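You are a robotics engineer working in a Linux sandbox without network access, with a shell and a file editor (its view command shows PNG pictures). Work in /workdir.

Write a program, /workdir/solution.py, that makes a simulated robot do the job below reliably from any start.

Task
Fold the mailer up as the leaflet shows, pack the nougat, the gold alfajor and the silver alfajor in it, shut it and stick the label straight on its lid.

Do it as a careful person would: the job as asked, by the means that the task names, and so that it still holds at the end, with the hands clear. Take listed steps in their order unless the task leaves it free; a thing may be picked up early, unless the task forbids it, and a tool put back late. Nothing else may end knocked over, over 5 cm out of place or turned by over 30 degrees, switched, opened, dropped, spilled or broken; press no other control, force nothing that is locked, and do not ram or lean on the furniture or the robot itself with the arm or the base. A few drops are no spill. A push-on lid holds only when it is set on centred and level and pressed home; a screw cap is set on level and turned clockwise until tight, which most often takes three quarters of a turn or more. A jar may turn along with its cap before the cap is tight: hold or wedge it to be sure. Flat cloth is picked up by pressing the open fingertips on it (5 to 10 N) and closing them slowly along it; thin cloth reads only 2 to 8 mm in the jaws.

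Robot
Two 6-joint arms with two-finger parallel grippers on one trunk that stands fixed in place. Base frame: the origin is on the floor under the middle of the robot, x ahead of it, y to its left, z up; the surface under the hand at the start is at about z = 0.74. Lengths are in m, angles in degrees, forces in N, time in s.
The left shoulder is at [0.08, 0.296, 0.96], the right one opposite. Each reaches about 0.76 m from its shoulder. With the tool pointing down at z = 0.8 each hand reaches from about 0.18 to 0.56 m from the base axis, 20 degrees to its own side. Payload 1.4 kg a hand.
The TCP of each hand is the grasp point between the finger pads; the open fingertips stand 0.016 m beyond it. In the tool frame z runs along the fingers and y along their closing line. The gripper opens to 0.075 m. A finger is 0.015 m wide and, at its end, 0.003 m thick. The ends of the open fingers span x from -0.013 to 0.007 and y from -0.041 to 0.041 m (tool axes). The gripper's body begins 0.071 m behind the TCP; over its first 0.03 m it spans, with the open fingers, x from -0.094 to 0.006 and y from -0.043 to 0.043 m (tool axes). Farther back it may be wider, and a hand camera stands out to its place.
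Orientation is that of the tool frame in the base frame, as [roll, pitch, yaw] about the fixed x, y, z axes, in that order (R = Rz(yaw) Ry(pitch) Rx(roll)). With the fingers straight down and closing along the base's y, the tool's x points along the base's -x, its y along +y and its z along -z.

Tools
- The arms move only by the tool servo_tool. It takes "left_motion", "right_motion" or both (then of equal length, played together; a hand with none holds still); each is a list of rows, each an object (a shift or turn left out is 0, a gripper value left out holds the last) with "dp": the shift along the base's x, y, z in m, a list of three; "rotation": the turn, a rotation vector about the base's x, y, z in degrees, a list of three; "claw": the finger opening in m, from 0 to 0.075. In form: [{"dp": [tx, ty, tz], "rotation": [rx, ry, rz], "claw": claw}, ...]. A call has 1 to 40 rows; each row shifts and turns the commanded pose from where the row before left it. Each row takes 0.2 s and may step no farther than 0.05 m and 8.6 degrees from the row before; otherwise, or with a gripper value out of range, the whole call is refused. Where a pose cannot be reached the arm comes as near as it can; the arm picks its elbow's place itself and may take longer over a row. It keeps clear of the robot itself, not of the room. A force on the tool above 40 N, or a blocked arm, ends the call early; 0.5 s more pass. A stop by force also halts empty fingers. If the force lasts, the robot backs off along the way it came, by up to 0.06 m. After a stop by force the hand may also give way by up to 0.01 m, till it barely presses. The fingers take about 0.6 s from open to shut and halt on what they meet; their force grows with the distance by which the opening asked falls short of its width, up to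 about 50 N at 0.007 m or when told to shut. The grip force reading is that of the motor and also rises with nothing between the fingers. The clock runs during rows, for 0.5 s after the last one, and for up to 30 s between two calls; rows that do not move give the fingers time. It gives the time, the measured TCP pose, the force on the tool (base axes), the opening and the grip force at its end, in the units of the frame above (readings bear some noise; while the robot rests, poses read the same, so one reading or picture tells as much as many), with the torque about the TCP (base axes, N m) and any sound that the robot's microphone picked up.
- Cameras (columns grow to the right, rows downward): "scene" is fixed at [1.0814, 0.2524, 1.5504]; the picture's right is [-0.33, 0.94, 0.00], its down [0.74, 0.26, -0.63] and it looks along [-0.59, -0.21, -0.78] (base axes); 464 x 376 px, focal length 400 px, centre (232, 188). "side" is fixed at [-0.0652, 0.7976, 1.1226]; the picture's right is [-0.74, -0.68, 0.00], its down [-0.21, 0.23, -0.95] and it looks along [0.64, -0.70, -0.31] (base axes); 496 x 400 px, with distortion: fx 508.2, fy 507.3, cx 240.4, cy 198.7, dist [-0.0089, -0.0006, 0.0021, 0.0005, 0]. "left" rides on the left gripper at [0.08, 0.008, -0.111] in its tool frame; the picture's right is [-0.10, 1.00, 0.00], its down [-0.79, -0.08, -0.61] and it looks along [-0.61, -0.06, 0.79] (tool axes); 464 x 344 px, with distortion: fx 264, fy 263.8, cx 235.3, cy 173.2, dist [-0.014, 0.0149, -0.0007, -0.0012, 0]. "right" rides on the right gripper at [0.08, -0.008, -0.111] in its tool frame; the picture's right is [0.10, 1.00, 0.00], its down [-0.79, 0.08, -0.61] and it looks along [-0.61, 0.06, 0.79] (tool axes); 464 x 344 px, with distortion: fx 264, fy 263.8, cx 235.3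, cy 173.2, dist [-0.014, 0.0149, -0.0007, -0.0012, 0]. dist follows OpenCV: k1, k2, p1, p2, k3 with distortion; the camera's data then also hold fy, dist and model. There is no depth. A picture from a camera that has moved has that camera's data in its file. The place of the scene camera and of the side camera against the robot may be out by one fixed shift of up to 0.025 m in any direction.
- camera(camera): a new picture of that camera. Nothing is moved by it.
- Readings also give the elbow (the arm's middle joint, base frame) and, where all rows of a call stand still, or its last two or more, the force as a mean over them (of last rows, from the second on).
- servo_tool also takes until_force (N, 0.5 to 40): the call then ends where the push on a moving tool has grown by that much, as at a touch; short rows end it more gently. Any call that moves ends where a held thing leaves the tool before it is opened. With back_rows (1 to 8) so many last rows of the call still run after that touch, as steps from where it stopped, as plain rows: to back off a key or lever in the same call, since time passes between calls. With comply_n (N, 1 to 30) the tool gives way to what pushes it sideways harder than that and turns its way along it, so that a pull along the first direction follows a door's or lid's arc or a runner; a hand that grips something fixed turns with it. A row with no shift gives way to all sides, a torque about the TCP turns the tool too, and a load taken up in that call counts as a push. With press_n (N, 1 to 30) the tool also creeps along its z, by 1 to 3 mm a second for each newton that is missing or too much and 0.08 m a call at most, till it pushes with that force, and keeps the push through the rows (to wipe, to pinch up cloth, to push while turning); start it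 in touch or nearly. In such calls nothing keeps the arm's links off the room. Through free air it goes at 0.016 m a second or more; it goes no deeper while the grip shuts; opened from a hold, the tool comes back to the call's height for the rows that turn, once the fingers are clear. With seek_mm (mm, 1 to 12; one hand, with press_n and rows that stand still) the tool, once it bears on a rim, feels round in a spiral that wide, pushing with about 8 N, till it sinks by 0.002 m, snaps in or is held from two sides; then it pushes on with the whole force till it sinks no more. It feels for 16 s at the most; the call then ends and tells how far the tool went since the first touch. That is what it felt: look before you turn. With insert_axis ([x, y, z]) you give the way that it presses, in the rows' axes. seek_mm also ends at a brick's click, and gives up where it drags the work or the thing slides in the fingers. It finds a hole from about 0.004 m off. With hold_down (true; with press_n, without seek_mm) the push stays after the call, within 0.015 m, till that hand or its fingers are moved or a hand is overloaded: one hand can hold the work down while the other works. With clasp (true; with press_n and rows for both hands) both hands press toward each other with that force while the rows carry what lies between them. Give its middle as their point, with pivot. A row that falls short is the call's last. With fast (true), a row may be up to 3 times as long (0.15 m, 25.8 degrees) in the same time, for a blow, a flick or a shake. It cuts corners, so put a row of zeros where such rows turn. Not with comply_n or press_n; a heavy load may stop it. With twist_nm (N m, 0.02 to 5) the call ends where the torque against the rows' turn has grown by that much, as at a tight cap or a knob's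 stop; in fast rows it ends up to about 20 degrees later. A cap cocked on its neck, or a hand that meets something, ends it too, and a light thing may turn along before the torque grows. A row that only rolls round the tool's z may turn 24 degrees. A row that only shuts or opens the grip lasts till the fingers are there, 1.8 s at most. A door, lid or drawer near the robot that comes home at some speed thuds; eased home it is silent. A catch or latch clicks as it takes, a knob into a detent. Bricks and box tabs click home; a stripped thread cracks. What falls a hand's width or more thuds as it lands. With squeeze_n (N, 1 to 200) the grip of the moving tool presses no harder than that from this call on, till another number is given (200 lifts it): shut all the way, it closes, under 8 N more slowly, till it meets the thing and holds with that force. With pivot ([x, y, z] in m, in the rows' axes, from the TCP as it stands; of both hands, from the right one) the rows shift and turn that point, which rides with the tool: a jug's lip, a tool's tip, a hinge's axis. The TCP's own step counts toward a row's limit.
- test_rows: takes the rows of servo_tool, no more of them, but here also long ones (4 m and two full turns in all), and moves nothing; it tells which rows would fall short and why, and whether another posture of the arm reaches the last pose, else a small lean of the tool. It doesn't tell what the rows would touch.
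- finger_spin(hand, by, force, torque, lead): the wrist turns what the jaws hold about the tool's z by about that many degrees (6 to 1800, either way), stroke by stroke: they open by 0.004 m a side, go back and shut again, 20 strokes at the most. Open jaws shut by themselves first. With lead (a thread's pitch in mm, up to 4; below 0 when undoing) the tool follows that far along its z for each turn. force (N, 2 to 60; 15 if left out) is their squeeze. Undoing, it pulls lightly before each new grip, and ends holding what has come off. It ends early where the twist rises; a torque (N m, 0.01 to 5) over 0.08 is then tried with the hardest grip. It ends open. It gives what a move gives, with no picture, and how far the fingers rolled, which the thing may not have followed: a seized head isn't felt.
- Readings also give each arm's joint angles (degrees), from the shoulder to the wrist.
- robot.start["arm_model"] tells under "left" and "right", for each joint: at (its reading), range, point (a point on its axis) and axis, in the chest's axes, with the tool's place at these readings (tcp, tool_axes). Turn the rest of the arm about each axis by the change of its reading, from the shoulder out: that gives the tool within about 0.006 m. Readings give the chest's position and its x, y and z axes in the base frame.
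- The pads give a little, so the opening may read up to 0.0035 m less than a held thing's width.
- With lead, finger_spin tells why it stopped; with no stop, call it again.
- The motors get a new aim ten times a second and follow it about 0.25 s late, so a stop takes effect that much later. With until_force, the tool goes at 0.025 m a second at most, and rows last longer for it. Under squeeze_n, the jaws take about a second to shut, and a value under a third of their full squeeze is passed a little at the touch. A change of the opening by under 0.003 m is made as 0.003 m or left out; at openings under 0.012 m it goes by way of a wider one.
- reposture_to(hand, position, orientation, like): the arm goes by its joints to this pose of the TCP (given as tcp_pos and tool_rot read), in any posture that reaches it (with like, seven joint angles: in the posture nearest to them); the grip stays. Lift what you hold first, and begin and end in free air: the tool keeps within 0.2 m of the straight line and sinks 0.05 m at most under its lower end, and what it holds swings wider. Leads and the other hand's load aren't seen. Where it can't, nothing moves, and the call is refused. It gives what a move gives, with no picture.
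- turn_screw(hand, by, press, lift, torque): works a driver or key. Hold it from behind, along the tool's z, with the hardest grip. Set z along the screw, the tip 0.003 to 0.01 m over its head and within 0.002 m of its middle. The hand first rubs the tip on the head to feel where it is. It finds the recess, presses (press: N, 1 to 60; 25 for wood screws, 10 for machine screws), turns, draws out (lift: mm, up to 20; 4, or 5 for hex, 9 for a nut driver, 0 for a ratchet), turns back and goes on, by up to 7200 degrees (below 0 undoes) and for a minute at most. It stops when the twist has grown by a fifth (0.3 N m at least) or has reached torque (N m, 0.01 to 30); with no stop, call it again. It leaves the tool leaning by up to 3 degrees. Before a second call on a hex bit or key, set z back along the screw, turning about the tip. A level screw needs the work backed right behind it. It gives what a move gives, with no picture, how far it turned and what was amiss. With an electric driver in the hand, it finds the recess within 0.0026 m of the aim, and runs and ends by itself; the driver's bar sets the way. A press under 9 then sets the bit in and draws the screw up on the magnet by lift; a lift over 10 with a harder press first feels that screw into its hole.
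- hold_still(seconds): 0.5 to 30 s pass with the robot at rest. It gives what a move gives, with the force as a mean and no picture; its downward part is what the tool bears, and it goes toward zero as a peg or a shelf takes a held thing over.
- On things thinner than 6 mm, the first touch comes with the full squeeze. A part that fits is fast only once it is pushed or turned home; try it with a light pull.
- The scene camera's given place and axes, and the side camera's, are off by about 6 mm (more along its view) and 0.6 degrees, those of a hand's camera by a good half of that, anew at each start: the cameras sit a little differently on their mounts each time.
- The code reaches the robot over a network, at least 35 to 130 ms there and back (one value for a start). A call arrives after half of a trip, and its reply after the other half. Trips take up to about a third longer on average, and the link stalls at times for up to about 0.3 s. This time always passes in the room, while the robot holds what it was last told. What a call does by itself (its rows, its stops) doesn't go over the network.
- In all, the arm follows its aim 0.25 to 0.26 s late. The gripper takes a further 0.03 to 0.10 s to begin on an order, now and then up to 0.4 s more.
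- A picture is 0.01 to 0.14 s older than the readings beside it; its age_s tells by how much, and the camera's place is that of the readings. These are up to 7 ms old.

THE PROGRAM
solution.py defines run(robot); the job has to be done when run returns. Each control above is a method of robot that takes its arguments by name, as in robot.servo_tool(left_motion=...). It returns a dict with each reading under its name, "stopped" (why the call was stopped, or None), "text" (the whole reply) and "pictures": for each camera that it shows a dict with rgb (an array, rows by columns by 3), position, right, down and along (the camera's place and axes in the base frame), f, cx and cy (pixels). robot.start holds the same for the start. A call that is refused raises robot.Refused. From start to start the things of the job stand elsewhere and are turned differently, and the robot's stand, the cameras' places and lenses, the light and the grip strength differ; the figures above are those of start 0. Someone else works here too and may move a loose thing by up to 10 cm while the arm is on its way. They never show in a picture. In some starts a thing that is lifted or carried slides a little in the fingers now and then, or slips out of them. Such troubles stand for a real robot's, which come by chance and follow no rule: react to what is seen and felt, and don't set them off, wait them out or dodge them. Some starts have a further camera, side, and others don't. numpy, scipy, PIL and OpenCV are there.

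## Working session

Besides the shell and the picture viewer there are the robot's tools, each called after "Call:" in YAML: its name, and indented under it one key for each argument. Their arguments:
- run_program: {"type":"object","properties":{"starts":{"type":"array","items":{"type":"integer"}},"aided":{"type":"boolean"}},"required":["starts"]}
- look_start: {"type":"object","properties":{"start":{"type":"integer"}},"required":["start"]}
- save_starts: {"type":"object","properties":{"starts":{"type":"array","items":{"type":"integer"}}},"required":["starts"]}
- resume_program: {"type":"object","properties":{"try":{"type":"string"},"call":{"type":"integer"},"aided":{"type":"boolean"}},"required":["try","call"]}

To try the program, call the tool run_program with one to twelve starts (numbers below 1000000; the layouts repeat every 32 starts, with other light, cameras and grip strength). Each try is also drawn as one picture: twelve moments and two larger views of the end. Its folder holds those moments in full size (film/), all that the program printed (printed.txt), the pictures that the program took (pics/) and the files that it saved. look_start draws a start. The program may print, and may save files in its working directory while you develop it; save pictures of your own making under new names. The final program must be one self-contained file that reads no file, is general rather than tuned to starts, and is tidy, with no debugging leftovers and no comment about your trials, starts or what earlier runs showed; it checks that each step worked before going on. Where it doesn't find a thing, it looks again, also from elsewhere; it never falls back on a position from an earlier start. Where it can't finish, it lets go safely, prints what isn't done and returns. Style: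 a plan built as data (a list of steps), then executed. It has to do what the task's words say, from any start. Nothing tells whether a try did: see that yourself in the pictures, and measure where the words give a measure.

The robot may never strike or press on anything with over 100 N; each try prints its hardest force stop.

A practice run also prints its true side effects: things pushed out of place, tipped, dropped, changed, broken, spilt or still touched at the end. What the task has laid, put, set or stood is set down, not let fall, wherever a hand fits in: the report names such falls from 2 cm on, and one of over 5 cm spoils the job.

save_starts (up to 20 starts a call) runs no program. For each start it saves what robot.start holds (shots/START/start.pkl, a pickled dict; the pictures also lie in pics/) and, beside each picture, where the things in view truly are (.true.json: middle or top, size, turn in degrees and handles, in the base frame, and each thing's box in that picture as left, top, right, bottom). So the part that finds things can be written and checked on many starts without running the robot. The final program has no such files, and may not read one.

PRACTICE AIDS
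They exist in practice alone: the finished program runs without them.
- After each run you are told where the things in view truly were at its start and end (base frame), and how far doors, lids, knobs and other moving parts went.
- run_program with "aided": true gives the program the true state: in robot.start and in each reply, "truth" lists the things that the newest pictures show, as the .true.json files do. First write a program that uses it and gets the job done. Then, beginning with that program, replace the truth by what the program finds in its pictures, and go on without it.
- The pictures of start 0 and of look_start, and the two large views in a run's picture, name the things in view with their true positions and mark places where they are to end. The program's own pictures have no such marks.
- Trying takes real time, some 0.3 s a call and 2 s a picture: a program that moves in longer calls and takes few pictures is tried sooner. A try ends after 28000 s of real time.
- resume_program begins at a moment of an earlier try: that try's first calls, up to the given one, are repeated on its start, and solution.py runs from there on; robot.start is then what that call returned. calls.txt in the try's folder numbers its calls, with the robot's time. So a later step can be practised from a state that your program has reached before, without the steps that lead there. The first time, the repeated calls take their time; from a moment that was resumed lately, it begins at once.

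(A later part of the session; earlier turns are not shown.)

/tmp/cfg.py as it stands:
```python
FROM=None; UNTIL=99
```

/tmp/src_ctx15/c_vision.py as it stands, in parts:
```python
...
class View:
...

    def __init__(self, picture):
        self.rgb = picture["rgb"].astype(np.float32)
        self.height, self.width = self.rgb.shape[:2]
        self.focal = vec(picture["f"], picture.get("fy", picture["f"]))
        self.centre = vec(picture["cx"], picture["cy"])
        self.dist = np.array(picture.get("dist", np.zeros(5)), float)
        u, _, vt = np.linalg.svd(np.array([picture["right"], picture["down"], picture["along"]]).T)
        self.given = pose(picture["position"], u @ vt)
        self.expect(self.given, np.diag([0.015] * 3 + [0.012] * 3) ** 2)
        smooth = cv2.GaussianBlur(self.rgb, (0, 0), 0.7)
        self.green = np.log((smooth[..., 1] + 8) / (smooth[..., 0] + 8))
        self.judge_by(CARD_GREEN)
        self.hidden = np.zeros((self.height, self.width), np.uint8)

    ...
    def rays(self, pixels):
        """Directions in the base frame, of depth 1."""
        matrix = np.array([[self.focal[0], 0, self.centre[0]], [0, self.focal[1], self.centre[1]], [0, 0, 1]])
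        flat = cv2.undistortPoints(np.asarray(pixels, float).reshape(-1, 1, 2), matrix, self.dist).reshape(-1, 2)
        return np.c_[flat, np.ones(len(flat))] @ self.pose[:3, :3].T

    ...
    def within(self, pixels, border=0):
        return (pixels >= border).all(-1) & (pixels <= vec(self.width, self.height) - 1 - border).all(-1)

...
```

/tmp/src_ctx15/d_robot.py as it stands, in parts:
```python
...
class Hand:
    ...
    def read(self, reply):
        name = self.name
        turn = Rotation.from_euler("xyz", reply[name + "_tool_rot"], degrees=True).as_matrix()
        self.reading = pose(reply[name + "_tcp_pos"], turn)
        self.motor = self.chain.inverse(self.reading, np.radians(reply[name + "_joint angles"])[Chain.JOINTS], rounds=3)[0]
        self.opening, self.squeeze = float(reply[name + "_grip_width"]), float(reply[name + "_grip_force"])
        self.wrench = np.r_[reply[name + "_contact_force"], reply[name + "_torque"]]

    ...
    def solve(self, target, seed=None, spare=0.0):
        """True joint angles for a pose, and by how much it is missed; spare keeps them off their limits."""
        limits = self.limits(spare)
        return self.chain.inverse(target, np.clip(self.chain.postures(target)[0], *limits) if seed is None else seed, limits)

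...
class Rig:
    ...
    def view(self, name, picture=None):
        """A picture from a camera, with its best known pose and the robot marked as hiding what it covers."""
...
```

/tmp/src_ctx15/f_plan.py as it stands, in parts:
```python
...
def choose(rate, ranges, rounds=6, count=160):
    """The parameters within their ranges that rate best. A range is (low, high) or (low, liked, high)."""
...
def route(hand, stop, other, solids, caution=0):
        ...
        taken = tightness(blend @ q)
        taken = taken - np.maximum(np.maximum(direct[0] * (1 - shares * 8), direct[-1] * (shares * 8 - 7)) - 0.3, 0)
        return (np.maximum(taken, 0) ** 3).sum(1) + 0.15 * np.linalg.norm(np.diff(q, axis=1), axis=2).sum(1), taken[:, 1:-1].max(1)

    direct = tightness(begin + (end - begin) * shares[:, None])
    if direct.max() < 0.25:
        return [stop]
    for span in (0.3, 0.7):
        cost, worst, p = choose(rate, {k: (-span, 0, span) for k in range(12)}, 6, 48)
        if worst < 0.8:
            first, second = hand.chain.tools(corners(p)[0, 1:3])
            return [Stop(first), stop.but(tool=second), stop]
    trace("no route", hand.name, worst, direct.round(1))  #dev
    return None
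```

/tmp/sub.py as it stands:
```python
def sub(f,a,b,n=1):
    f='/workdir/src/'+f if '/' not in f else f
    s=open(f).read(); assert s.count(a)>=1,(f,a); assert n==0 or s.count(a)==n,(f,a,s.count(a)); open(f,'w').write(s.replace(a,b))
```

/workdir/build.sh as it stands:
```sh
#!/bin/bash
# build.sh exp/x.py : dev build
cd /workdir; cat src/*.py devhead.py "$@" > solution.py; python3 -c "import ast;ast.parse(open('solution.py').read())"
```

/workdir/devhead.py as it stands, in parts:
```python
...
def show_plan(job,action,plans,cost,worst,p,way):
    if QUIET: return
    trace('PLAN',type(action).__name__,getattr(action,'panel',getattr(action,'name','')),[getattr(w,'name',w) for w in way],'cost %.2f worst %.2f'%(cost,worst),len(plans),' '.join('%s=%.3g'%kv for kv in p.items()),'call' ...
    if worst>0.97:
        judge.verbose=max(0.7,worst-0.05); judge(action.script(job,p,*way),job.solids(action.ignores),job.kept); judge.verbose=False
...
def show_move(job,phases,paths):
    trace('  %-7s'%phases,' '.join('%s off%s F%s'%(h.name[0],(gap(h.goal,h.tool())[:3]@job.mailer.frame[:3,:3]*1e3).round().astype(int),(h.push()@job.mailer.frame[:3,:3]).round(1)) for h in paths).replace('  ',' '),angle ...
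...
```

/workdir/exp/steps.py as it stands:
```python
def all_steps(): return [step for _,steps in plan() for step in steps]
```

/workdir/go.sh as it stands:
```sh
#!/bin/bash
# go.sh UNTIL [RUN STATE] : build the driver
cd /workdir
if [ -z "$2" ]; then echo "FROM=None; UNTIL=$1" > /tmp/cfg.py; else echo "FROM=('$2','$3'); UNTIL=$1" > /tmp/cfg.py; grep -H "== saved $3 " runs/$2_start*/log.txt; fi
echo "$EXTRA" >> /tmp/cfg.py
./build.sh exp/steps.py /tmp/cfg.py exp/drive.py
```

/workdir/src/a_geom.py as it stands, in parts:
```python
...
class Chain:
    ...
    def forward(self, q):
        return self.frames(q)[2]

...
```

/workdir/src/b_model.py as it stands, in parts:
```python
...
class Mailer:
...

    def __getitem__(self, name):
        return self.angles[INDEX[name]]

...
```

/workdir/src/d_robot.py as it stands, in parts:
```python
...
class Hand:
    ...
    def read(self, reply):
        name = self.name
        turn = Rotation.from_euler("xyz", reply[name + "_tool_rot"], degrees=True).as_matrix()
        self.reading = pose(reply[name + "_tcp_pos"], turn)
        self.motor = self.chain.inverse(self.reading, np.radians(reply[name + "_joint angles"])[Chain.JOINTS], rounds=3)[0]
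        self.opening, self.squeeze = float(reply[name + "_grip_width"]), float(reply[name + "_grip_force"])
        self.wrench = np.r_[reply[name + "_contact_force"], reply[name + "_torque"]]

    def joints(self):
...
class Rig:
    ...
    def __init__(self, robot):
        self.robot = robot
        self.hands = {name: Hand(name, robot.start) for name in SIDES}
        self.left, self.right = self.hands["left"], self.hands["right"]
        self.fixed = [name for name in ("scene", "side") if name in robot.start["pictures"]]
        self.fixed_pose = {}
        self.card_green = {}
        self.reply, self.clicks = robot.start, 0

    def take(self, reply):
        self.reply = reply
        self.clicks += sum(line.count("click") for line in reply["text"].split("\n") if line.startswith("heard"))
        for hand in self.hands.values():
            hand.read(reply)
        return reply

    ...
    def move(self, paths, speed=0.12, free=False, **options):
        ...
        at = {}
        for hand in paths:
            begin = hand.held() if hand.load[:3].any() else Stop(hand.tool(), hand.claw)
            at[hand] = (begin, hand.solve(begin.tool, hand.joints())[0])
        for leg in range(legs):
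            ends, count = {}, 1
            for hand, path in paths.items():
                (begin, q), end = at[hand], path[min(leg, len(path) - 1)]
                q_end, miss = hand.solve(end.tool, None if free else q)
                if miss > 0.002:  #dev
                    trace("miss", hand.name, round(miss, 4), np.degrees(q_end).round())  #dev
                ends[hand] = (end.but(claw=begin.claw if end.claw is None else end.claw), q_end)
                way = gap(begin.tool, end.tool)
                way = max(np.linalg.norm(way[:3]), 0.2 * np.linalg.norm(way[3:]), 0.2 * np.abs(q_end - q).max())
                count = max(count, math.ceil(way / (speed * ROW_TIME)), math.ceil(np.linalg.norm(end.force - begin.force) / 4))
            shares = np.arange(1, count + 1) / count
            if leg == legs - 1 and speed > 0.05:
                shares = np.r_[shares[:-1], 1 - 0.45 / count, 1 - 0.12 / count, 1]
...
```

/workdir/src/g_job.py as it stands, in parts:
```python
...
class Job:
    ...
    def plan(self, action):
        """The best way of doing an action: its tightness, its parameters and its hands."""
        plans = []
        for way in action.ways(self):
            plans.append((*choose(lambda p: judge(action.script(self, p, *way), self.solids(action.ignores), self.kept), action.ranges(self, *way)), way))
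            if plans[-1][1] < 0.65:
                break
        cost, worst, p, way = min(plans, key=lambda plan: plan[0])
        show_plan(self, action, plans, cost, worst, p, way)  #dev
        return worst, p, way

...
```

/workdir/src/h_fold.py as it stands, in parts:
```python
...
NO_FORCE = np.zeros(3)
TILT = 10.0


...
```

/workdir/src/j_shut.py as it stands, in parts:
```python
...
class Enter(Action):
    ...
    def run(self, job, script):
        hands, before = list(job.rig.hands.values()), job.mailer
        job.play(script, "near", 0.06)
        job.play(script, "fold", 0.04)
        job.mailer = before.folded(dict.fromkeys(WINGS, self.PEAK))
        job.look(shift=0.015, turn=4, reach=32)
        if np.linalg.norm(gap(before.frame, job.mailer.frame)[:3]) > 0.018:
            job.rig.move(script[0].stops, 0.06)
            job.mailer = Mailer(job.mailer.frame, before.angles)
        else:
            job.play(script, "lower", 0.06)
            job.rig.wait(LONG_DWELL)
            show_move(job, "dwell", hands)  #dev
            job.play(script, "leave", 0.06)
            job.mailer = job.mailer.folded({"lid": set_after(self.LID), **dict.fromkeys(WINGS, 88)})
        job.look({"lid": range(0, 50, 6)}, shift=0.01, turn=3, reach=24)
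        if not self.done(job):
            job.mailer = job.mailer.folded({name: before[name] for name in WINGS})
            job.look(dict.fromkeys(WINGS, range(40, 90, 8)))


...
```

```bash
cd /workdir; cat > final.sh <<'EOF'
#!/bin/bash
# final.sh : the program without development lines
cd /workdir; cat src/*.py | grep -v '#dev$' | python3 -c "
import sys,re
s=sys.stdin.read(); s=re.sub(r'\n{4,}','\n\n\n',s); sys.stdout.write(s)" > solution.py
python3 - <<'PY'
import ast,builtins,re
s=open('/workdir/solution.py').read(); t=ast.parse(s)
names=[n for n in ast.walk(t) if isinstance(n,ast.Name)]
stored={n.id for n in names if not isinstance(n.ctx,ast.Load)}|{a.arg for n in ast.walk(t) if isinstance(n,ast.arguments) for a in n.args+n.kwonlyargs+[x for x in (n.vararg,n.kwarg) if x]}
defs={n.name for n in ast.walk(t) if isinstance(n,(ast.FunctionDef,ast.ClassDef))}
imps={(a.asname or a.name) for n in ast.walk(t) if isinstance(n,(ast.Import,ast.ImportFrom)) for a in n.names}
exc={n.name for n in ast.walk(t) if isinstance(n,ast.ExceptHandler)}
loaded={n.id for n in names if isinstance(n.ctx,ast.Load)}; attrs={n.attr for n in ast.walk(t) if isinstance(n,ast.Attribute) and isinstance(n.ctx,ast.Load)}
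print('undefined',loaded-stored-defs-imps-exc-set(dir(builtins)))
print('unused',sorted((defs|imps|stored)-loaded-attrs-{'run','__init__','__getitem__','_'}))
print('unread attrs',sorted({n.attr for n in ast.walk(t) if isinstance(n,ast.Attribute) and isinstance(n.ctx,ast.Store)}-attrs))
for f in ast.walk(t):
    if isinstance(f,ast.FunctionDef):
        st={n.id for n in ast.walk(f) if isinstance(n,ast.Name) and isinstance(n.ctx,ast.Store)}; ld={n.id for n in ast.walk(f) if isinstance(n,ast.Name) and isinstance(n.ctx,ast.Load)}
        if st-ld-{'_'}: print('local unused',f.name,st-ld-{'_'})
print(len(s.split('\n')),'lines', 'dev' in re.findall(r'#(\w+)',s))
PY
EOF
chmod +x final.sh; ./final.sh; cat src/e_calib.py; sed -n 60,332p src/c_vision.py
```

```text
undefined set()
unused ['TILT', 'on_level']
unread attrs ['reply', 'wrench']
local unused card_colour {'red'}
local unused route {'cost'}
local unused move {'miss'}
local unused plan {'cost'}
local unused run {'hands'}
2877 lines False


# ---------------------------------------------------------------- getting the bearings

def facing(heading, pitch=0.0, roll=0.0):
    """Tool axes: the camera looks toward heading; pitch swings the fingers that way, roll to its left."""
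    return rot(EZ, heading) @ rot(EY, np.negative(pitch)) @ rot(EX, roll) @ DOWN


def bearing(hand, point):
    """The direction in which the hand's arm stretches to reach a point."""
    away = np.asarray(point) - hand.chain.points[0]
    return np.degrees(np.arctan2(away[..., 1], away[..., 0]))


def leaning(hand, point, heading, lean):
    """Tool axes with the fingers swung away from the arm's own shoulder."""
    toward = bearing(hand, point)
    return rot(rot(EZ, toward) @ EY, -lean) @ facing(heading)


def looking_at(point, axes, height, slant=0.42):
    """The tool pose at that height over a point from which the hand's camera sees the point well."""
    sight, eye_to_tool = turned(axes, (-slant, 0, 0.9)), -turned(axes, (0.08, 0, -0.11))
    return pose(point + sight * (height - eye_to_tool[..., 2:]) / sight[..., 2:] + eye_to_tool, axes)


def parked(hand):
    return Stop(pose((0.27, hand.side * 0.36, 0.99), facing(-hand.side * 10, 12)))


# Where the left hand goes to look over the table, the right one opposite: x, y, z, heading, pitch, roll.
LOOKOUTS = [(0.31, 0.19, 1.05, 80, -10, -15), (0.45, 0.22, 1.08, -50, 15, 20), (0.36, 0.37, 1.06, -70, -10, 20),
            (0.37, 0.47, 1.08, -60, 0, 20), (0.31, 0.49, 1.05, -60, 0, 15)]


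def survey(rig, hands):
    """Pictures of the whole table, from the fixed camera and from these hands, which are parked before and after."""
    views = [rig.view(rig.fixed[0])]
    for x, y, z, heading, pitch, roll in LOOKOUTS:
        rig.move({hand: Stop(pose((x, hand.side * y, z), facing(hand.side * heading, pitch, hand.side * roll)), 0.0) for hand in hands}, 0.25, free=True)
        views += [rig.view(hand.name) for hand in hands]
    rig.move({hand: parked(hand) for hand in hands}, 0.25, free=True)
    return views


def sightings(rig, hand, blank):
    """Pictures of the flat blank from several postures of one arm, each located against the blank, with the weight of that pose."""
    views, hand.calibrated = [], False
    for turn, lean, ahead, across, height in ((0, 5, 0.03, 0, 0.17), (50, 15, 0.0, 0.03, 0.13), (-50, 15, 0.05, 0.03, 0.13),
                                              (0, 25, 0.03, -0.02, 0.12), (0, -8, 0.0, 0.09, 0.12)):
        point = apply(blank.frame, (ahead, hand.side * across, 0))
        for extra in range(0, 45, 3):
            target = looking_at(point, leaning(hand, point, bearing(hand, point) + turn, lean + extra), height)
            joints, miss = hand.solve(target, spare=0.05)
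            if miss < 0.001 and joints[2] > math.radians(38):
                break
            point = point - rot(EZ, bearing(hand, point)) @ EX * 0.006
        rig.move({hand: Stop(target, 0.075)}, 0.25, free=True)
        views.append(rig.view(hand.name))
    hand.mount = mount_from_fingers(views, hand.nominal_mount, hand.opening)
    fits, floor = [Fit([view], blank).run(40) for view in views], np.diag([0.0004] * 3 + [0.0015] * 3) ** 2
    trace(hand.name, [fit.agreement[0] for fit in fits])  #dev
    return [(view, np.linalg.cholesky(np.linalg.inv(fit.covariance[-6:, -6:] + floor)).T)
            for view, fit in zip(views, fits) if fit.agreement[0][0] > 80 and fit.share() > 0.7]


def solve_offsets(rig, rounds):
    """From rounds of sightings, each with the blank's frame: each hand's joint offsets and change of mount, the last round's true frame, and the misfit."""
    spread = np.r_[np.tile(np.r_[np.radians([1.5, 1.0, 1.0, 1.5, 1.5, 3.5]), [0.0004] * 3, [0.002] * 3], 2), np.tile([0.05, 0.05, 0.0005, 0.2], len(rounds))]

    def parts(x):
        hands = {hand: (own[:6], pose(own[6:9], rot_exp(own[9:]))) for hand, own in zip(rig.hands.values(), x[:24].reshape(2, 12))}
        return hands, [nudge(frame, vec(*own[:3], 0, 0, own[3])) for (frame, _), own in zip(rounds, x[24:].reshape(-1, 4))]

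    def misses(x):
        hands, frames = parts(x)
        out = []
        for placed, (frame, seen) in zip(frames, rounds):
            for view, weight in seen:
                hand = rig.hands[view.name]
                offset, change = hands[hand]
                camera = hand.chain.forward(view.motor + offset - BACKLASH * view.lean) @ hand.mount @ change
                out.append(weight @ gap(camera, placed @ inv(frame) @ view.pose))
        return np.concatenate(out + [x / spread])

    result = least_squares(misses, np.zeros(len(spread)), x_scale=spread, loss="soft_l1", f_scale=2)
    hands, frames = parts(result.x)
    misfits = np.sqrt(np.mean(result.fun[:-len(spread)].reshape(-1, 6) ** 2, 1))
    trace("calibration", misfits.round(1), np.degrees(result.x[:6]).round(1), np.degrees(result.x[12:18]).round(1), result.x[24:])  #dev
    return hands, frames[-1], float(np.percentile(misfits, 75))
    def project(self, points):
        """Pixel places and depths."""
        local = (np.atleast_2d(points) - self.pose[:3, 3]) @ self.pose[:3, :3]
        depth = local[:, 2]
        x, y = np.clip(local[:, :2] / np.maximum(depth, 1e-3)[:, None], -3, 3).T
        k1, k2, p1, p2, k3 = self.dist
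        r2 = np.minimum(x * x + y * y, 2.0)
        radial = 1 + r2 * (k1 + r2 * (k2 + r2 * k3))
        bent = np.c_[x * radial + 2 * p1 * x * y + p2 * (r2 + 2 * x * x), y * radial + p1 * (r2 + 2 * y * y) + 2 * p2 * x * y]
        return bent * self.focal + self.centre, depth

    def rays(self, pixels):
        """Directions in the base frame, of depth 1."""
        matrix = np.array([[self.focal[0], 0, self.centre[0]], [0, self.focal[1], self.centre[1]], [0, 0, 1]])
        flat = cv2.undistortPoints(np.asarray(pixels, float).reshape(-1, 1, 2), matrix, self.dist).reshape(-1, 2)
        return np.c_[flat, np.ones(len(flat))] @ self.pose[:3, :3].T

    def on_level(self, pixels, z):
        rays = self.rays(pixels)
        return self.pose[:3, 3] + rays * ((z - self.pose[2, 3]) / rays[:, 2])[:, None]

    def within(self, pixels, border=0):
        return (pixels >= border).all(-1) & (pixels <= vec(self.width, self.height) - 1 - border).all(-1)

    def hide(self, corners, margin):
        """Marks what a convex body covers."""
        pixels, depth = self.project(corners)
        if depth.max() < 0.02:
            return
        near = depth > 0.01
        hull = cv2.convexHull(np.round(pixels[near]).astype(np.int32))
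        cv2.fillConvexPoly(self.hidden, hull, 1)
        cv2.polylines(self.hidden, [hull], True, 1, int(np.clip(2 * margin * self.focal[0] / depth[near].mean(), 1, 80)))

    def hide_solids(self, solids):
        for frame, halves in solids:
            self.hide(apply(frame, np.array(box_corners(*[(-1, 1)] * 3)) * halves), 0.002)

    def steepness(self, points, normals):
        """How fast a pixel moves along its normal when the point moves."""
        local = (points - self.pose[:3, 3]) @ self.pose[:3, :3]
        n = normals * self.focal
        inner = np.c_[n, -(n * local[:, :2]).sum(1) / local[:, 2]] / local[:, 2:]
        return inner @ self.pose[:3, :3].T


def outline_in(view, poses):
    """The part of the mailer's silhouette that the view should show: panel, point, pixel and its outward normal."""
    turned = poses[EDGE_OWNER, :3, :3]
    points = np.einsum("nij,nj->ni", turned, EDGE_POINT) + poses[EDGE_OWNER, :3, 3]
    outward, face = np.einsum("nij,nj->ni", turned, EDGE_NORMAL), turned[:, :, 2]
    eye = view.pose[:3, 3]
    sight = points - eye
    across = np.cross(np.cross(face, outward), sight)
    across *= (np.sign((across * outward).sum(1)) / (np.linalg.norm(across, axis=1) + 1e-12))[:, None]
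    points = points + face * (np.sign((across * face).sum(1)) * CARD / 2)[:, None]
    pixels, depth = view.project(points)
    keep = view.within(pixels, 4) & (depth > 0.03)
    owner, points, pixels, depth, across, outward, face = (
        a[keep] for a in (EDGE_OWNER, points, pixels, depth, across, outward, face))
    pixel_size = (depth / view.focal[0])[:, None]
    along = view.project(points + np.cross(face, outward) * 1e-3)[0] - pixels
    normals = np.c_[-along[:, 1], along[:, 0]]
    length = np.linalg.norm(along, axis=1)
    normals /= (length + 1e-9)[:, None]
    normals *= np.sign(((view.project(points + across * 1e-3)[0] - pixels) * normals).sum(1))[:, None]
    weight = np.minimum(length * pixel_size[:, 0] / 1e-3, 1) * np.minimum(0.004 / pixel_size[:, 0] / 3, 1)
    count = len(points)
    met = cast(poses, eye, np.vstack([points + across * pixel_size * k for k in (0.7, 3.0)]))[0]
    free = (met[:count] < 0) & (met[count:] < 0) & (weight > 0.05)
    return tuple(a[free] for a in (owner, points, pixels, normals, weight))


def find_rims(view, pixels, normals, reach):
    """How far along each normal the card really ends, and where such an end was found."""
    steps = np.arange(-reach - 3, reach + 3.01, 0.5)
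    places = pixels[:, None] + steps[None, :, None] * normals[:, None]
    teal = sample(view.teal, places)
    unseen = (sample(view.hidden, places) > 0) | ~view.within(places)
    n = len(steps) - 12
    part = lambda a, k: a[:, 6 + k:6 + k + n]
    ends = (part(teal, 0) > 0.3) & (part(teal, 1) <= 0.3) & (part(teal, 5) < 0.25)
    ends &= np.maximum(part(teal, -3), part(teal, -6)) > 0.55
    ends &= ~(part(unseen, -4) | part(unseen, 0) | part(unseen, 5))
    distance = np.where(ends, np.abs(steps[6:6 + n]), np.inf)
    rows, best = np.arange(len(pixels)), distance.argmin(1)
    found = np.isfinite(distance[rows, best])
    window = best[:, None] + np.arange(13)
    colours = sample(view.rgb, places[rows[:, None], window])
    inside, outside = colours[:, 1], colours[:, 12]
    change = outside - inside
    share = ((colours - inside[:, None]) * change[:, None]).sum(2) / ((change * change).sum(1)[:, None] + 1)
    last = 11 - np.argmax(share[:, 11::-1] < 0.5, axis=1)
    a, b = share[rows, last], share[rows, last + 1]
    offset = steps[best + last] + 0.5 * np.clip((0.5 - a) / (b - a + 1e-6), 0, 1)
    seen = ~unseen[:, len(steps) // 2 - 4:len(steps) // 2 + 6].any(1)
    return offset, found, seen


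class Fit:
    """Moves a guess of the mailer and the cameras' poses until the outlines agree with the pictures."""

    def __init__(self, views, guess, shift=0.0, turn=0.0, slack=None):
        self.views, self.guess = views, guess
        self.mailer = guess.folded({})
        spread = np.zeros(len(NAMES))
        for name, degrees in (slack or {}).items():
            spread[INDEX[name]] = math.radians(degrees)
        self.spread = np.maximum(np.r_[shift, shift, math.radians(turn), spread[1:]], 1e-6)
        self.size = len(self.spread)
        self.covariance, self.agreement = None, []

    def drift(self):
        """How far the estimate has moved from the guess."""
        moved = gap(self.guess.frame, self.mailer.frame)
        return np.concatenate([moved[[0, 1, 5]], np.radians(self.mailer.angles - self.guess.angles)[1:]]
                              + [gap(v.prior, v.pose) for v in self.views])

    def step(self, reach):
        poses = self.mailer.poses()
        total = self.size + 6 * len(self.views)
        prior = np.zeros((total, total))
        prior[:self.size, :self.size] = np.diag(self.spread ** -2)
        pivots = np.einsum("nij,nj->ni", poses[:, :3, :3], CREASE_POINT) + poses[:, :3, 3]
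        axes = np.einsum("nij,nj->ni", poses[:, :3, :3], CREASE_AXIS)
        blocks, misses, weights = [np.zeros((0, total))], [np.zeros(0)], [np.zeros(0)]
        self.agreement = []
        for k, view in enumerate(self.views):
            own = slice(self.size + 6 * k, self.size + 6 * k + 6)
            prior[own, own] = np.linalg.inv(view.covariance)
            owner, points, pixels, normals, weight = outline_in(view, poses)
            if not len(points):
                self.agreement.append((0, 0))
                continue
            offset, found, seen = find_rims(view, pixels, normals, reach)
            close = found & (np.abs(offset) < 1.5)
            self.agreement.append((int(close.sum()), int((seen | close).sum())))
            owner, points, normals = owner[found], points[found], normals[found]
            g = view.steepness(points, normals)
            rows = np.zeros((len(g), total))
            rows[:, :2] = g[:, :2]
            rows[:, 2] = np.cross(points - self.mailer.frame[:3, 3], g)[:, 2]
            lever = np.cross(axes[None], points[:, None] - pivots[None])
            rows[:, 3:self.size] = ((lever * g[:, None]).sum(2) * CARRIED[owner])[:, 1:]
            rows[:, own] = -np.c_[g, np.cross(points - view.pose[:3, 3], g)]
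            blocks.append(rows)
            misses.append(offset[found])
            weights.append(weight[found])
        rows, miss, weight = np.vstack(blocks), np.concatenate(misses), np.concatenate(weights)
        scale, drift, change = max(0.7, reach / 4), self.drift(), np.zeros(total)
        for _ in range(3):
            robust = weight / (1 + ((miss - rows @ change) / scale) ** 2) / (2 * scale) ** 2
            normal = rows.T @ (rows * robust[:, None]) + prior
            change = np.linalg.solve(normal, rows.T @ (robust * miss) - prior @ drift)
        self.covariance = np.linalg.inv(normal)
        self.mailer.frame = nudge(self.mailer.frame, vec(change[0], change[1], 0, 0, 0, change[2]))
        self.mailer.angles[1:] += np.degrees(change[3:self.size])
        for k, view in enumerate(self.views):
            view.pose = nudge(view.pose, change[self.size + 6 * k:self.size + 6 * k + 6])

    def run(self, reach=24):
        for r in (40, 40, 32, 24, 24, 16, 16, 12, 8, 8, 5, 5, 3, 3, 3):
            if r <= reach:
                self.step(r)
        return self

    def share(self):
        """How much of the outline that should show is where it should be."""
        agreeing, expected = np.sum(self.agreement, 0)
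        return agreeing / (expected + 10)


def mismatch(views, mailer):
    """The area in m2 in which the views and the mailer's shape disagree on whether there is card."""
    area, poses = 0.0, mailer.poses()
    for view in views:
        drawn = np.zeros((view.height, view.width), np.uint8)
        for panel, outline in zip(poses, OUTLINES):
            pixels, depth = view.project(apply(panel, outline))
            if depth.min() > 0.02:
                cv2.fillPoly(drawn, [np.round(pixels * 4).astype(np.int32)], 1, shift=2)
        teal, seen = view.teal, view.hidden == 0
        wrong = (seen & (drawn > 0) & (teal < 0.15)).sum() + (seen & (drawn == 0) & (teal > 0.6)).sum()
        area += wrong * (np.linalg.norm(view.pose[:3, 3] - mailer.frame[:3, 3]) / view.focal[0]) ** 2
    return area


def relocated(views, mailer):
    """The mailer, moved over the table in ever smaller steps for as long as that makes it match the views better."""
    least = mismatch(views, mailer)
    for size in [1.0] * 5 + [0.5] * 4 + [0.25] * 4 + [0.12] * 3:
        around = [Mailer(nudge(mailer.frame, size * vec(0.04 * x, 0.04 * y, 0, 0, 0, 0.25 * turn)), mailer.angles)
                  for x, y, turn in itertools.product((-1, 0, 1), repeat=3) if 0 < abs(x) + abs(y) + abs(turn) < 3]
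        areas = [mismatch(views, shape) for shape in around]
        if min(areas) < least:
            least, mailer = min(areas), around[np.argmin(areas)]
    return mailer


FINGER_CONTOUR = np.array([(0.008, 0.0236, -0.055), (0.0066, 0.007, -0.0112), (0.0067, 0.0022, 0.0146),
                           (0.0067, -0.0004, 0.0146), (-0.0068, -0.0003, 0.0146), (-0.056, 0.0018, -0.045)])


def mount_from_fingers(views, nominal, opening):
    """The camera's true pose in the tool frame, from where its own fingers show in these views."""
    points, tangents = [], []
    for s in (1, -1):
        corners = FINGER_CONTOUR * (1, s, 1) + (0, s * opening / 2, 0)
        for a, b, count in zip(corners, corners[1:], (12, 8, 3, 5, 12)):
            points += [a + (b - a) * (k + 0.5) / count for k in range(count)]
            tangents += [unit(b - a)] * count
    points, tangents = np.array(points), np.array(tangents)
    slopes = [[cv2.Sobel(np.log(v.rgb + 8), cv2.CV_32F, *d) for d in ((1, 0), (0, 1))] for v in views]
    lens = copy.copy(views[0])
    spread = vec(0.0022, 0.0022, 0.004, 0.003, 0.003, 0.003)

    def pixels(x, at=points):
        lens.pose = nominal @ pose(x[:3], rot_exp(x[3:]))
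        return lens.project(at)[0]

    def contrast(places, normals):
        return sum(np.sqrt(np.linalg.norm(sample(gx, places) * normals[..., :1] + sample(gy, places) * normals[..., 1:], axis=2))
                   for gx, gy in slopes)

    x = np.zeros(6)
    start = pixels(x)
    along = pixels(x, points + tangents * 1e-4) - start
    normals = np.c_[-along[:, 1], along[:, 0]] / np.linalg.norm(along, axis=1)[:, None]
    shifts = np.stack(np.meshgrid(*[np.arange(-20, 21.0)] * 2), -1).reshape(-1, 2)
    goal = np.vstack([start[part] + shifts[contrast(start[part] + shifts[:, None], normals[None, part]).sum(1).argmax()]
                      for part in (slice(0, 40), slice(40, 80))])
    x = least_squares(lambda x: np.r_[(pixels(x) - goal).ravel() / 4, x / spread], x).x
    for reach in (3, 2, 2):
        steps = np.arange(-reach, reach + 0.01, 0.25)
        now = pixels(x)
        strength = contrast(now[:, None] + steps[None, :, None] * normals[:, None], normals[:, None]) ** 2
        weight = np.maximum(strength - 0.6 * strength.max(1, keepdims=True), 0)
        weight *= np.abs(steps - steps[strength.argmax(1)][:, None]) < 1.6
        goal = now + normals * ((weight * steps).sum(1) / (weight.sum(1) + 1e-9))[:, None]
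        x = least_squares(lambda x: np.r_[((pixels(x) - goal) * normals).sum(1) / 0.5, x / spread], x, loss="soft_l1").x
    return nominal @ pose(x[:3], rot_exp(x[3:]))


def card_colour(view):
    """The greenest colour that covers a good part of the view, which is the card's; None if there is none."""
    red, green, blue = view.rgb.transpose(2, 0, 1)
    likely = (green > 60) & (view.green > 0.33) & (blue < 1.3 * green) & (blue > 0.7 * green) & (view.hidden == 0)
    likely = cv2.erode(likely.astype(np.uint8), np.ones((5, 5), np.uint8)) > 0
    return float(np.percentile(view.green[likely], 55)) if likely.sum() > 800 else None


def find_blank(views, level):
    """A rough frame of the flat blank, by laying its shape over the table as the views show it."""
    cell = 0.005
    xs, ys = np.arange(-0.15, 1.15, cell), np.arange(-0.75, 0.85, cell)
    grid = np.stack(list(np.meshgrid(xs, ys, indexing="ij")) + [np.full((len(xs), len(ys)), level)], -1).reshape(-1, 3)
    votes = np.zeros((len(xs), len(ys)), np.float32)
    for view in views:
        pixels, depth = view.project(grid)
        pixels = pixels.reshape(len(xs), len(ys), 2)
        teal = sample(view.teal, pixels)
        seen = view.within(pixels) & (depth.reshape(teal.shape) > 0.05) & (sample(view.hidden, pixels) == 0)
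        votes += seen * ((teal > 0.6) * 1.0 - (teal < -0.1) * 1.0).astype(np.float32)
    half = 62
    offsets = np.stack(np.meshgrid(*[np.arange(-half, half + 1) * cell] * 2, indexing="ij"), -1)
    best = (-np.inf, None)
    for yaw in range(-180, 180, 3):
        shape = (sample((PANEL_MAP >= 0).astype(np.float32), (offsets @ rot(EZ, yaw)[:2, :2] - MAP_ORIGIN) / MAP_STEP))
        shape = 1.5 * shape - 0.5 * cv2.dilate(shape, np.ones((11, 11), np.uint8))
        _, score, _, (j, i) = cv2.minMaxLoc(cv2.matchTemplate(votes, shape, cv2.TM_CCORR))
        if score > best[0]:
            best = (score, pose((xs[i + half], ys[j + half], level), rot(EZ, yaw)))
    return best[1] if best[0] * cell ** 2 > 0.03 else None
```

```bash
cd /workdir; cat > /tmp/e6.py <<'EOF'
exec(open('/tmp/sub.py').read())
sub('h_fold.py','TILT = 10.0\n','')
s=open('/workdir/src/c_vision.py').read(); a=s.index('    def rays(self, pixels):'); b=s.index('    def within(self'); open('/workdir/src/c_vision.py','w').write(s[:a]+s[b:])
sub('c_vision.py','    red, green, blue = view.rgb.transpose(2, 0, 1)','    green, blue = view.rgb[..., 1], view.rgb[..., 2]')
sub('f_plan.py','        cost, worst, p = choose(rate, {k:','        _, worst, p = choose(rate, {k:')
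sub('d_robot.py','''                q_end, miss = hand.solve(end.tool, None if free else q)
''','''                q_end = hand.solve(end.tool, None if free else q)[0]
                miss = np.linalg.norm(gap(hand.chain.forward(q_end), end.tool) * (1, 1, 1, 0.1, 0.1, 0.1))  #dev
''')
sub('g_job.py','''        cost, worst, p, way = min(plans, key=lambda plan: plan[0])
        show_plan(self, action, plans, cost, worst, p, way)  #dev
        return worst, p, way''','''        show_plan(self, action, plans, *min(plans, key=lambda plan: plan[0]))  #dev
        return min(plans, key=lambda plan: plan[0])[1:]''')
sub('d_robot.py','''reply[name + "_torque"]]\n''','''reply[name + "_torque"]]  #dev\n''')
sub('d_robot.py','''        self.reply, self.clicks = robot.start, 0
''','''        self.clicks = 0
        self.reply = robot.start  #dev
''')
sub('d_robot.py','''        self.reply = reply
''','''        self.reply = reply  #dev
''')
sub('j_shut.py','''        hands, before = list(job.rig.hands.values()), job.mailer
''','''        before = job.mailer
''')
sub('j_shut.py','''show_move(job, "dwell", hands)''','''show_move(job, "dwell", job.rig.hands.values())''')
EOF
python3 /tmp/e6.py; ./final.sh; ps aux --sort=-rss | head -4 | cut -c1-150; free -m; cat /sys/fs/cgroup/memory.max /sys/fs/cgroup/memory.peak 2>/dev/null; cat /tmp/d1.txt /tmp/d2.txt | sed -E 's/np.float64//g; s/ (Pry|Carry|Hold|Pick|Put|Keep|Roll|Flap|Wings|Enter|Tuck|Peel)[lr]? 0\.[0-8][0-9]//g' | grep -v -E "^L (2|23|0|4|6|8|3|11|1|5|7|9) |^  key|^>> (Peel|Roll)"
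```

```text
undefined set()
unused []
unread attrs []
2863 lines False
USER       PID %CPU %MEM    VSZ   RSS TTY      STAT START   TIME COMMAND
               total        used        free      shared  buff/cache   available
Mem:            3984         498        3310          13         402        3486
Swap:              0           0           0
L 10 Slide(0.38 0.13 -4) Rolll 1.00! Shift(0.42 0.01 -4) Drag 0.00[-0.12  0.  ]
L 13 Slide(0.39 0.18 0) Shift(0.42 0.01 -4) Drag 0.00[-0.17  0.  ]
```

```bash
cd /workdir; renice -n 19 -p 12173 12175; EXTRA='' ./go.sh 99; python3 -c "
exec(open('/workdir/dev.py').read()); exec(open('/workdir/exp/steps.py').read())
print(' '.join('%d %s,'%(k,type(s).__name__) for k,s in enumerate(all_steps())))"; (while true; do free -m | sed -n 2p; sleep 60; done > /tmp/mem.txt 2>&1 &)
```

```text
0 Calibrate, 1 Survey, 2 Slide, 3 Calibrate, 4 Slide, 5 Beforehand, 6 Pry, 7 Carry, 8 Slide, 9 Carry, 10 Carry, 11 Pry, 12 Carry, 13 Pry, 14 Carry, 15 Hold, 16 Carry, 17 Carry, 18 Release, 19 Roll, 20 Release, 21 Keep, 22 Shift, 23 Roll, 24 Keep, 25 Shift, 26 Release, 27 Move, 28 Drag, 29 Pick, 30 Put, 31 Move, 32 Drag, 33 Pick, 34 Put, 35 Move, 36 Drag, 37 Pick, 38 Put, 39 Move, 40 Keep, 41 Shift, 42 Flap, 43 Release, 44 Move, 45 Wings, 46 Move, 47 Enter, 48 Tuck, 49 Inspect, 50 Peel, 51 Stick, 52 Smooth,
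bash: renice: command not found
```

Call:
run_program:
  starts: [195,203,215,194,201,193,197,198,205,192,222,202]
  aided: true

```text
start 195: the program ran to its end; ended at 413 s after 179 calls; force stops 1, the hardest at 40 N; side effects: none; picture: runs/075_start195/film.png
truly, at the start (base frame, m): mailer middle [0.443, 0.083, 0.741], turned -103.0 degrees; nougat middle [0.612, 0.225, 0.748], turned 1.0 degrees; mailer inside top [0.447, 0.083, 0.743], turned -103.0 degrees; gold alfajor middle [0.45, -0.239, 0.749], turned -171.0 degrees; silver alfajor middle [0.558, -0.463, 0.749], turned 23.0 degrees; label middle [0.574, -0.336, 0.815], turned -83.0 degrees; mailer right inner wall middle [0.396, -0.11, 0.741], turned to 0.0 degrees (shut 90.0, open 0.0); mailer right wall top middle [0.406, -0.072, 0.741], turned to 0.0 degrees (shut 90.0, open 0.0); mailer right outer wall middle [0.415, -0.033, 0.741], turned to -0.0 degrees (shut 90.0, open 0.0); mailer right front ear middle [0.332, 0.003, 0.741], turned to -0.0 degrees (shut 90.0, open 0.0); mailer left inner wall middle [0.489, 0.277, 0.741], turned to 0.0 degrees (shut 90.0, open 0.0); mailer right back ear middle [0.505, -0.038, 0.741], turned to 0.0 degrees (shut 90.0, open 0.0); mailer left wall top middle [0.48, 0.239, 0.741], turned to 0.0 degrees (shut 90.0, open 0.0); mailer left front ear middle [0.38, 0.205, 0.741], turned to -0.0 degrees (shut 90.0, open 0.0); label feeder middle [0.614, -0.331, 0.777], turned -83.0 degrees; mailer left outer wall middle [0.471, 0.2, 0.741], turned to -0.0 degrees (shut 90.0, open 0.0)
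truly, at the end (base frame, m): mailer middle [0.434, 0.072, 0.742], turned -99.0 degrees; nougat middle [0.612, 0.225, 0.748], turned 1.0 degrees; mailer inside top [0.438, 0.071, 0.743], turned -99.0 degrees; gold alfajor middle [0.45, -0.239, 0.749], turned -171.0 degrees; silver alfajor middle [0.558, -0.463, 0.749], turned 23.0 degrees; label middle [0.574, -0.336, 0.815], turned -83.0 degrees; mailer left front ear middle [0.413, 0.159, 0.779], turned to 82.5 degrees (shut 90.0, open 0.0); mailer left inner wall middle [0.467, 0.268, 0.742], turned to -0.0 degrees (shut 90.0, open 0.0); mailer left wall top middle [0.46, 0.229, 0.742], turned to -0.0 degrees (shut 90.0, open 0.0); mailer left outer wall middle [0.454, 0.19, 0.742], turned to 0.0 degrees (shut 90.0, open 0.0); mailer front wall middle [0.376, 0.081, 0.777], turned to 82.5 degrees (shut 90.0, open 0.0); mailer right inner wall middle [0.402, -0.125, 0.742], turned to 0.4 degrees (shut 90.0, open 0.0); mailer right wall top middle [0.408, -0.086, 0.742], turned to 0.3 degrees (shut 90.0, open 0.0); mailer left back ear middle [0.539, 0.16, 0.742], turned to 0.8 degrees (shut 90.0, open 0.0); label feeder middle [0.614, -0.331, 0.777], turned -83.0 degrees; mailer right outer wall middle [0.414, -0.047, 0.741], turned to -0.0 degrees (shut 90.0, open 0.0)
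truly, parts that move: mailer right inner wall turns from 90 (shut) to 0 (open) degrees: 0 at the start, 0 to 0.9 on the way, 0.4 at the end; mailer right wall top turns from 90 (shut) to 0 (open) degrees: 0 at the start, -0.3 to 0.5 on the way, 0.3 at the end; mailer right outer wall turns from 90 (shut) to 0 (open) degrees: -0 at the start, -2.1 to 0.6 on the way, -0 at the end; mailer right front ear turns from 90 (shut) to 0 (open) degrees: -0 at the start, -6.7 to 140.7 on the way, 81.9 at the end; mailer left inner wall turns from 90 (shut) to 0 (open) degrees: 0 at the start, 0 to 0 on the way, -0 at the end; mailer right back ear turns from 90 (shut) to 0 (open) degrees: 0 at the start, 0 to 0.2 on the way, 0.1 at the end; mailer left wall top turns from 90 (shut) to 0 (open) degrees: 0 at the start, 0 to 0 on the way, -0 at the end; mailer left front ear turns from 90 (shut) to 0 (open) degrees: -0 at the start, -6.7 to 140.6 on the way, 82.5 at the end
UNFINISHED 11 Pry the hands cannot get at it
UNFINISHED 11 Pry the hands cannot get at it
UNFINISHED 11 Pry the hands cannot get at it
reached 11 sim 370 real 1097 cpu 177

start 203: the program ran to its end; ended at 1495 s after 731 calls; force stops 2, the hardest at 40 N; side effects: sb box right side is still touched; sb box right inner is still touched; picture: runs/075_start203/film.png
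truly, at the start (base frame, m): mailer middle [0.356, -0.028, 0.741], turned -77.0 degrees; nougat middle [0.56, 0.235, 0.748], turned 66.0 degrees; mailer inside top [0.36, -0.027, 0.743], turned -77.0 degrees; gold alfajor middle [0.24, -0.184, 0.749], turned -53.0 degrees; silver alfajor middle [0.288, -0.279, 0.749], turned 40.0 degrees; label middle [0.423, -0.317, 0.815], turned -81.0 degrees; mailer left front ear middle [0.246, 0.052, 0.741], turned to -0.0 degrees (shut 90.0, open 0.0); mailer left outer wall middle [0.329, 0.089, 0.741], turned to 0.0 degrees (shut 90.0, open 0.0); mailer front wall middle [0.269, -0.049, 0.741], turned to 0.0 degrees (shut 90.0, open 0.0); mailer left wall top middle [0.319, 0.127, 0.741], turned to 0.0 degrees (shut 90.0, open 0.0); mailer right front ear middle [0.294, -0.15, 0.741], turned to -0.0 degrees (shut 90.0, open 0.0); mailer right inner wall middle [0.403, -0.222, 0.741], turned to -0.0 degrees (shut 90.0, open 0.0); mailer right wall top middle [0.394, -0.184, 0.742], turned to -0.0 degrees (shut 90.0, open 0.0); mailer right outer wall middle [0.384, -0.145, 0.741], turned to 0.0 degrees (shut 90.0, open 0.0); label feeder middle [0.463, -0.311, 0.777], turned -81.0 degrees; mailer left inner wall middle [0.31, 0.165, 0.741], turned to 0.0 degrees (shut 90.0, open 0.0)
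truly, at the end (base frame, m): mailer middle [0.396, 0.141, 0.741], turned -93.0 degrees; nougat middle [0.563, 0.252, 0.748], turned 46.0 degrees; mailer inside top [0.4, 0.141, 0.743], turned -93.0 degrees; gold alfajor middle [0.24, -0.184, 0.749], turned -53.0 degrees; silver alfajor middle [0.288, -0.279, 0.749], turned 40.0 degrees; label middle [0.423, -0.317, 0.815], turned -81.0 degrees; mailer right wall top middle [0.392, 0.062, 0.814], turned to 91.3 degrees (shut 90.0, open 0.0); mailer right inner wall middle [0.392, 0.064, 0.778], turned to 89.1 degrees (shut 90.0, open 0.0); mailer right outer wall middle [0.392, 0.058, 0.778], turned to 90.2 degrees (shut 90.0, open 0.0); mailer right front ear middle [0.362, 0.062, 0.777], turned to 89.8 degrees (shut 90.0, open 0.0); mailer left lid wing middle [0.466, 0.237, 0.866], turned to -1.2 degrees (shut 90.0, open 0.0); mailer right back ear middle [0.425, 0.06, 0.778], turned to 89.8 degrees (shut 90.0, open 0.0); mailer left inner wall middle [0.401, 0.248, 0.808], turned to 61.9 degrees (shut 90.0, open 0.0); mailer left back ear middle [0.433, 0.223, 0.778], turned to 81.2 degrees (shut 90.0, open 0.0); mailer left wall top middle [0.402, 0.281, 0.791], turned to 56.1 degrees (shut 90.0, open 0.0); mailer left front ear middle [0.369, 0.225, 0.777], turned to 83.9 degrees (shut 90.0, open 0.0)
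truly, parts that move: mailer left front ear turns from 90 (shut) to 0 (open) degrees: -0 at the start, -5.2 to 140.3 on the way, 83.9 at the end; mailer left outer wall turns from 90 (shut) to 0 (open) degrees: 0 at the start, 0 to 90.3 on the way, 38 at the end; mailer front wall turns from 90 (shut) to 0 (open) degrees: 0 at the start, 0 to 138.6 on the way, 89 at the end; mailer left wall top turns from 90 (shut) to 0 (open) degrees: 0 at the start, -0.4 to 98.1 on the way, 56.1 at the end; mailer right front ear turns from 90 (shut) to 0 (open) degrees: -0 at the start, -5.2 to 141.1 on the way, 89.8 at the end; mailer right inner wall turns from 90 (shut) to 0 (open) degrees: -0 at the start, -0.1 to 121.7 on the way, 89.1 at the end; mailer right wall top turns from 90 (shut) to 0 (open) degrees: -0 at the start, -0.3 to 94.2 on the way, 91.3 at the end; mailer right outer wall turns from 90 (shut) to 0 (open) degrees: 0 at the start, -1.4 to 90.4 on the way, 90.2 at the end
UNFINISHED 23 Roll the step Roll did not work
UNFINISHED 23 Roll the step Roll did not work
UNFINISHED 23 Roll the step Roll did not work
reached 23 sim 1492 real 2907 cpu 350

start 215: the program ran to its end; ended at 1583 s after 744 calls; force stops 1, the hardest at 40 N; side effects: none; picture: runs/075_start215/film.png
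truly, at the start (base frame, m): mailer middle [0.327, 0.048, 0.741], turned -93.0 degrees; nougat middle [0.598, 0.192, 0.748], turned 104.0 degrees; mailer inside top [0.331, 0.048, 0.743], turned -93.0 degrees; gold alfajor middle [0.266, -0.229, 0.749], turned -15.0 degrees; silver alfajor middle [0.409, -0.44, 0.749], turned -127.0 degrees; label middle [0.36, -0.267, 0.815], turned -71.0 degrees; soda charger middle [0.35, -0.705, 0.78], turned -90.0 degrees; steel spout middle [0.241, -0.725, 0.764], turned -90.0 degrees; mailer front wall middle [0.237, 0.052, 0.741], turned to -0.0 degrees (shut 90.0, open 0.0); mailer right front ear middle [0.234, -0.052, 0.741], turned to -0.0 degrees (shut 90.0, open 0.0); white filler sleeve middle [0.35, -0.76, 0.779], turned -90.0 degrees; mailer right outer wall middle [0.322, -0.072, 0.741], turned to -0.0 degrees (shut 90.0, open 0.0); dip tube middle [0.35, -0.815, 0.839], turned -90.0 degrees; mailer left front ear middle [0.243, 0.156, 0.741], turned to -0.0 degrees (shut 90.0, open 0.0); drying block middle [0.305, -0.76, 0.76], turned -90.0 degrees; mailer back wall middle [0.418, 0.044, 0.741], turned to -0.0 degrees (shut 90.0, open 0.0)
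truly, at the end (base frame, m): mailer middle [0.555, 0.135, 0.741], turned -105.0 degrees; nougat middle [0.533, 0.089, 0.751], turned 161.0 degrees; mailer inside top [0.558, 0.134, 0.743], turned -105.0 degrees; gold alfajor middle [0.548, 0.164, 0.752], turned -130.0 degrees; silver alfajor middle [0.583, 0.144, 0.762], turned -130.0 degrees; label middle [0.333, -0.265, 0.782], turned -72.0 degrees; label feeder middle [0.398, -0.254, 0.777], turned -71.0 degrees; mailer left front ear middle [0.546, 0.22, 0.777], turned to 89.5 degrees (shut 90.0, open 0.0); mailer front wall middle [0.502, 0.149, 0.778], turned to 89.8 degrees (shut 90.0, open 0.0); mailer left wall top middle [0.576, 0.213, 0.815], turned to 89.5 degrees (shut 90.0, open 0.0); mailer left lid wing middle [0.606, 0.206, 0.867], turned to 69.0 degrees (shut 90.0, open 0.0); mailer tuck flap middle [0.579, 0.129, 0.918], turned to 93.1 degrees (shut 90.0, open 0.0); mailer left outer wall middle [0.576, 0.216, 0.778], turned to 89.6 degrees (shut 90.0, open 0.0); mailer left inner wall middle [0.575, 0.209, 0.779], turned to 90.0 degrees (shut 90.0, open 0.0); soda charger middle [0.35, -0.705, 0.78], turned -90.0 degrees; leaflet middle [0.669, -0.29, 0.873], turned -90.0 degrees
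truly, parts that move: mailer front wall turns from 90 (shut) to 0 (open) degrees: -0 at the start, -0 to 138.4 on the way, 89.8 at the end; mailer right front ear turns from 90 (shut) to 0 (open) degrees: -0 at the start, -4.9 to 136.6 on the way, 89.5 at the end; mailer right outer wall turns from 90 (shut) to 0 (open) degrees: -0 at the start, -3.7 to 90.3 on the way, 89.6 at the end; mailer left front ear turns from 90 (shut) to 0 (open) degrees: -0 at the start, -4.9 to 140.5 on the way, 89.5 at the end; mailer back wall turns from 90 (shut) to 0 (open) degrees: -0 at the start, -1.6 to 91.1 on the way, 88.8 at the end; mailer left outer wall turns from 90 (shut) to 0 (open) degrees: -0 at the start, -0 to 90.3 on the way, 89.6 at the end; mailer right wall top turns from 90 (shut) to 0 (open) degrees: 0 at the start, -0.4 to 92.3 on the way, 87.4 at the end; mailer right back ear turns from 90 (shut) to 0 (open) degrees: 0 at the start, -0.4 to 142.3 on the way, 89.5 at the end
UNFINISHED 48 Tuck the step Tuck did not work
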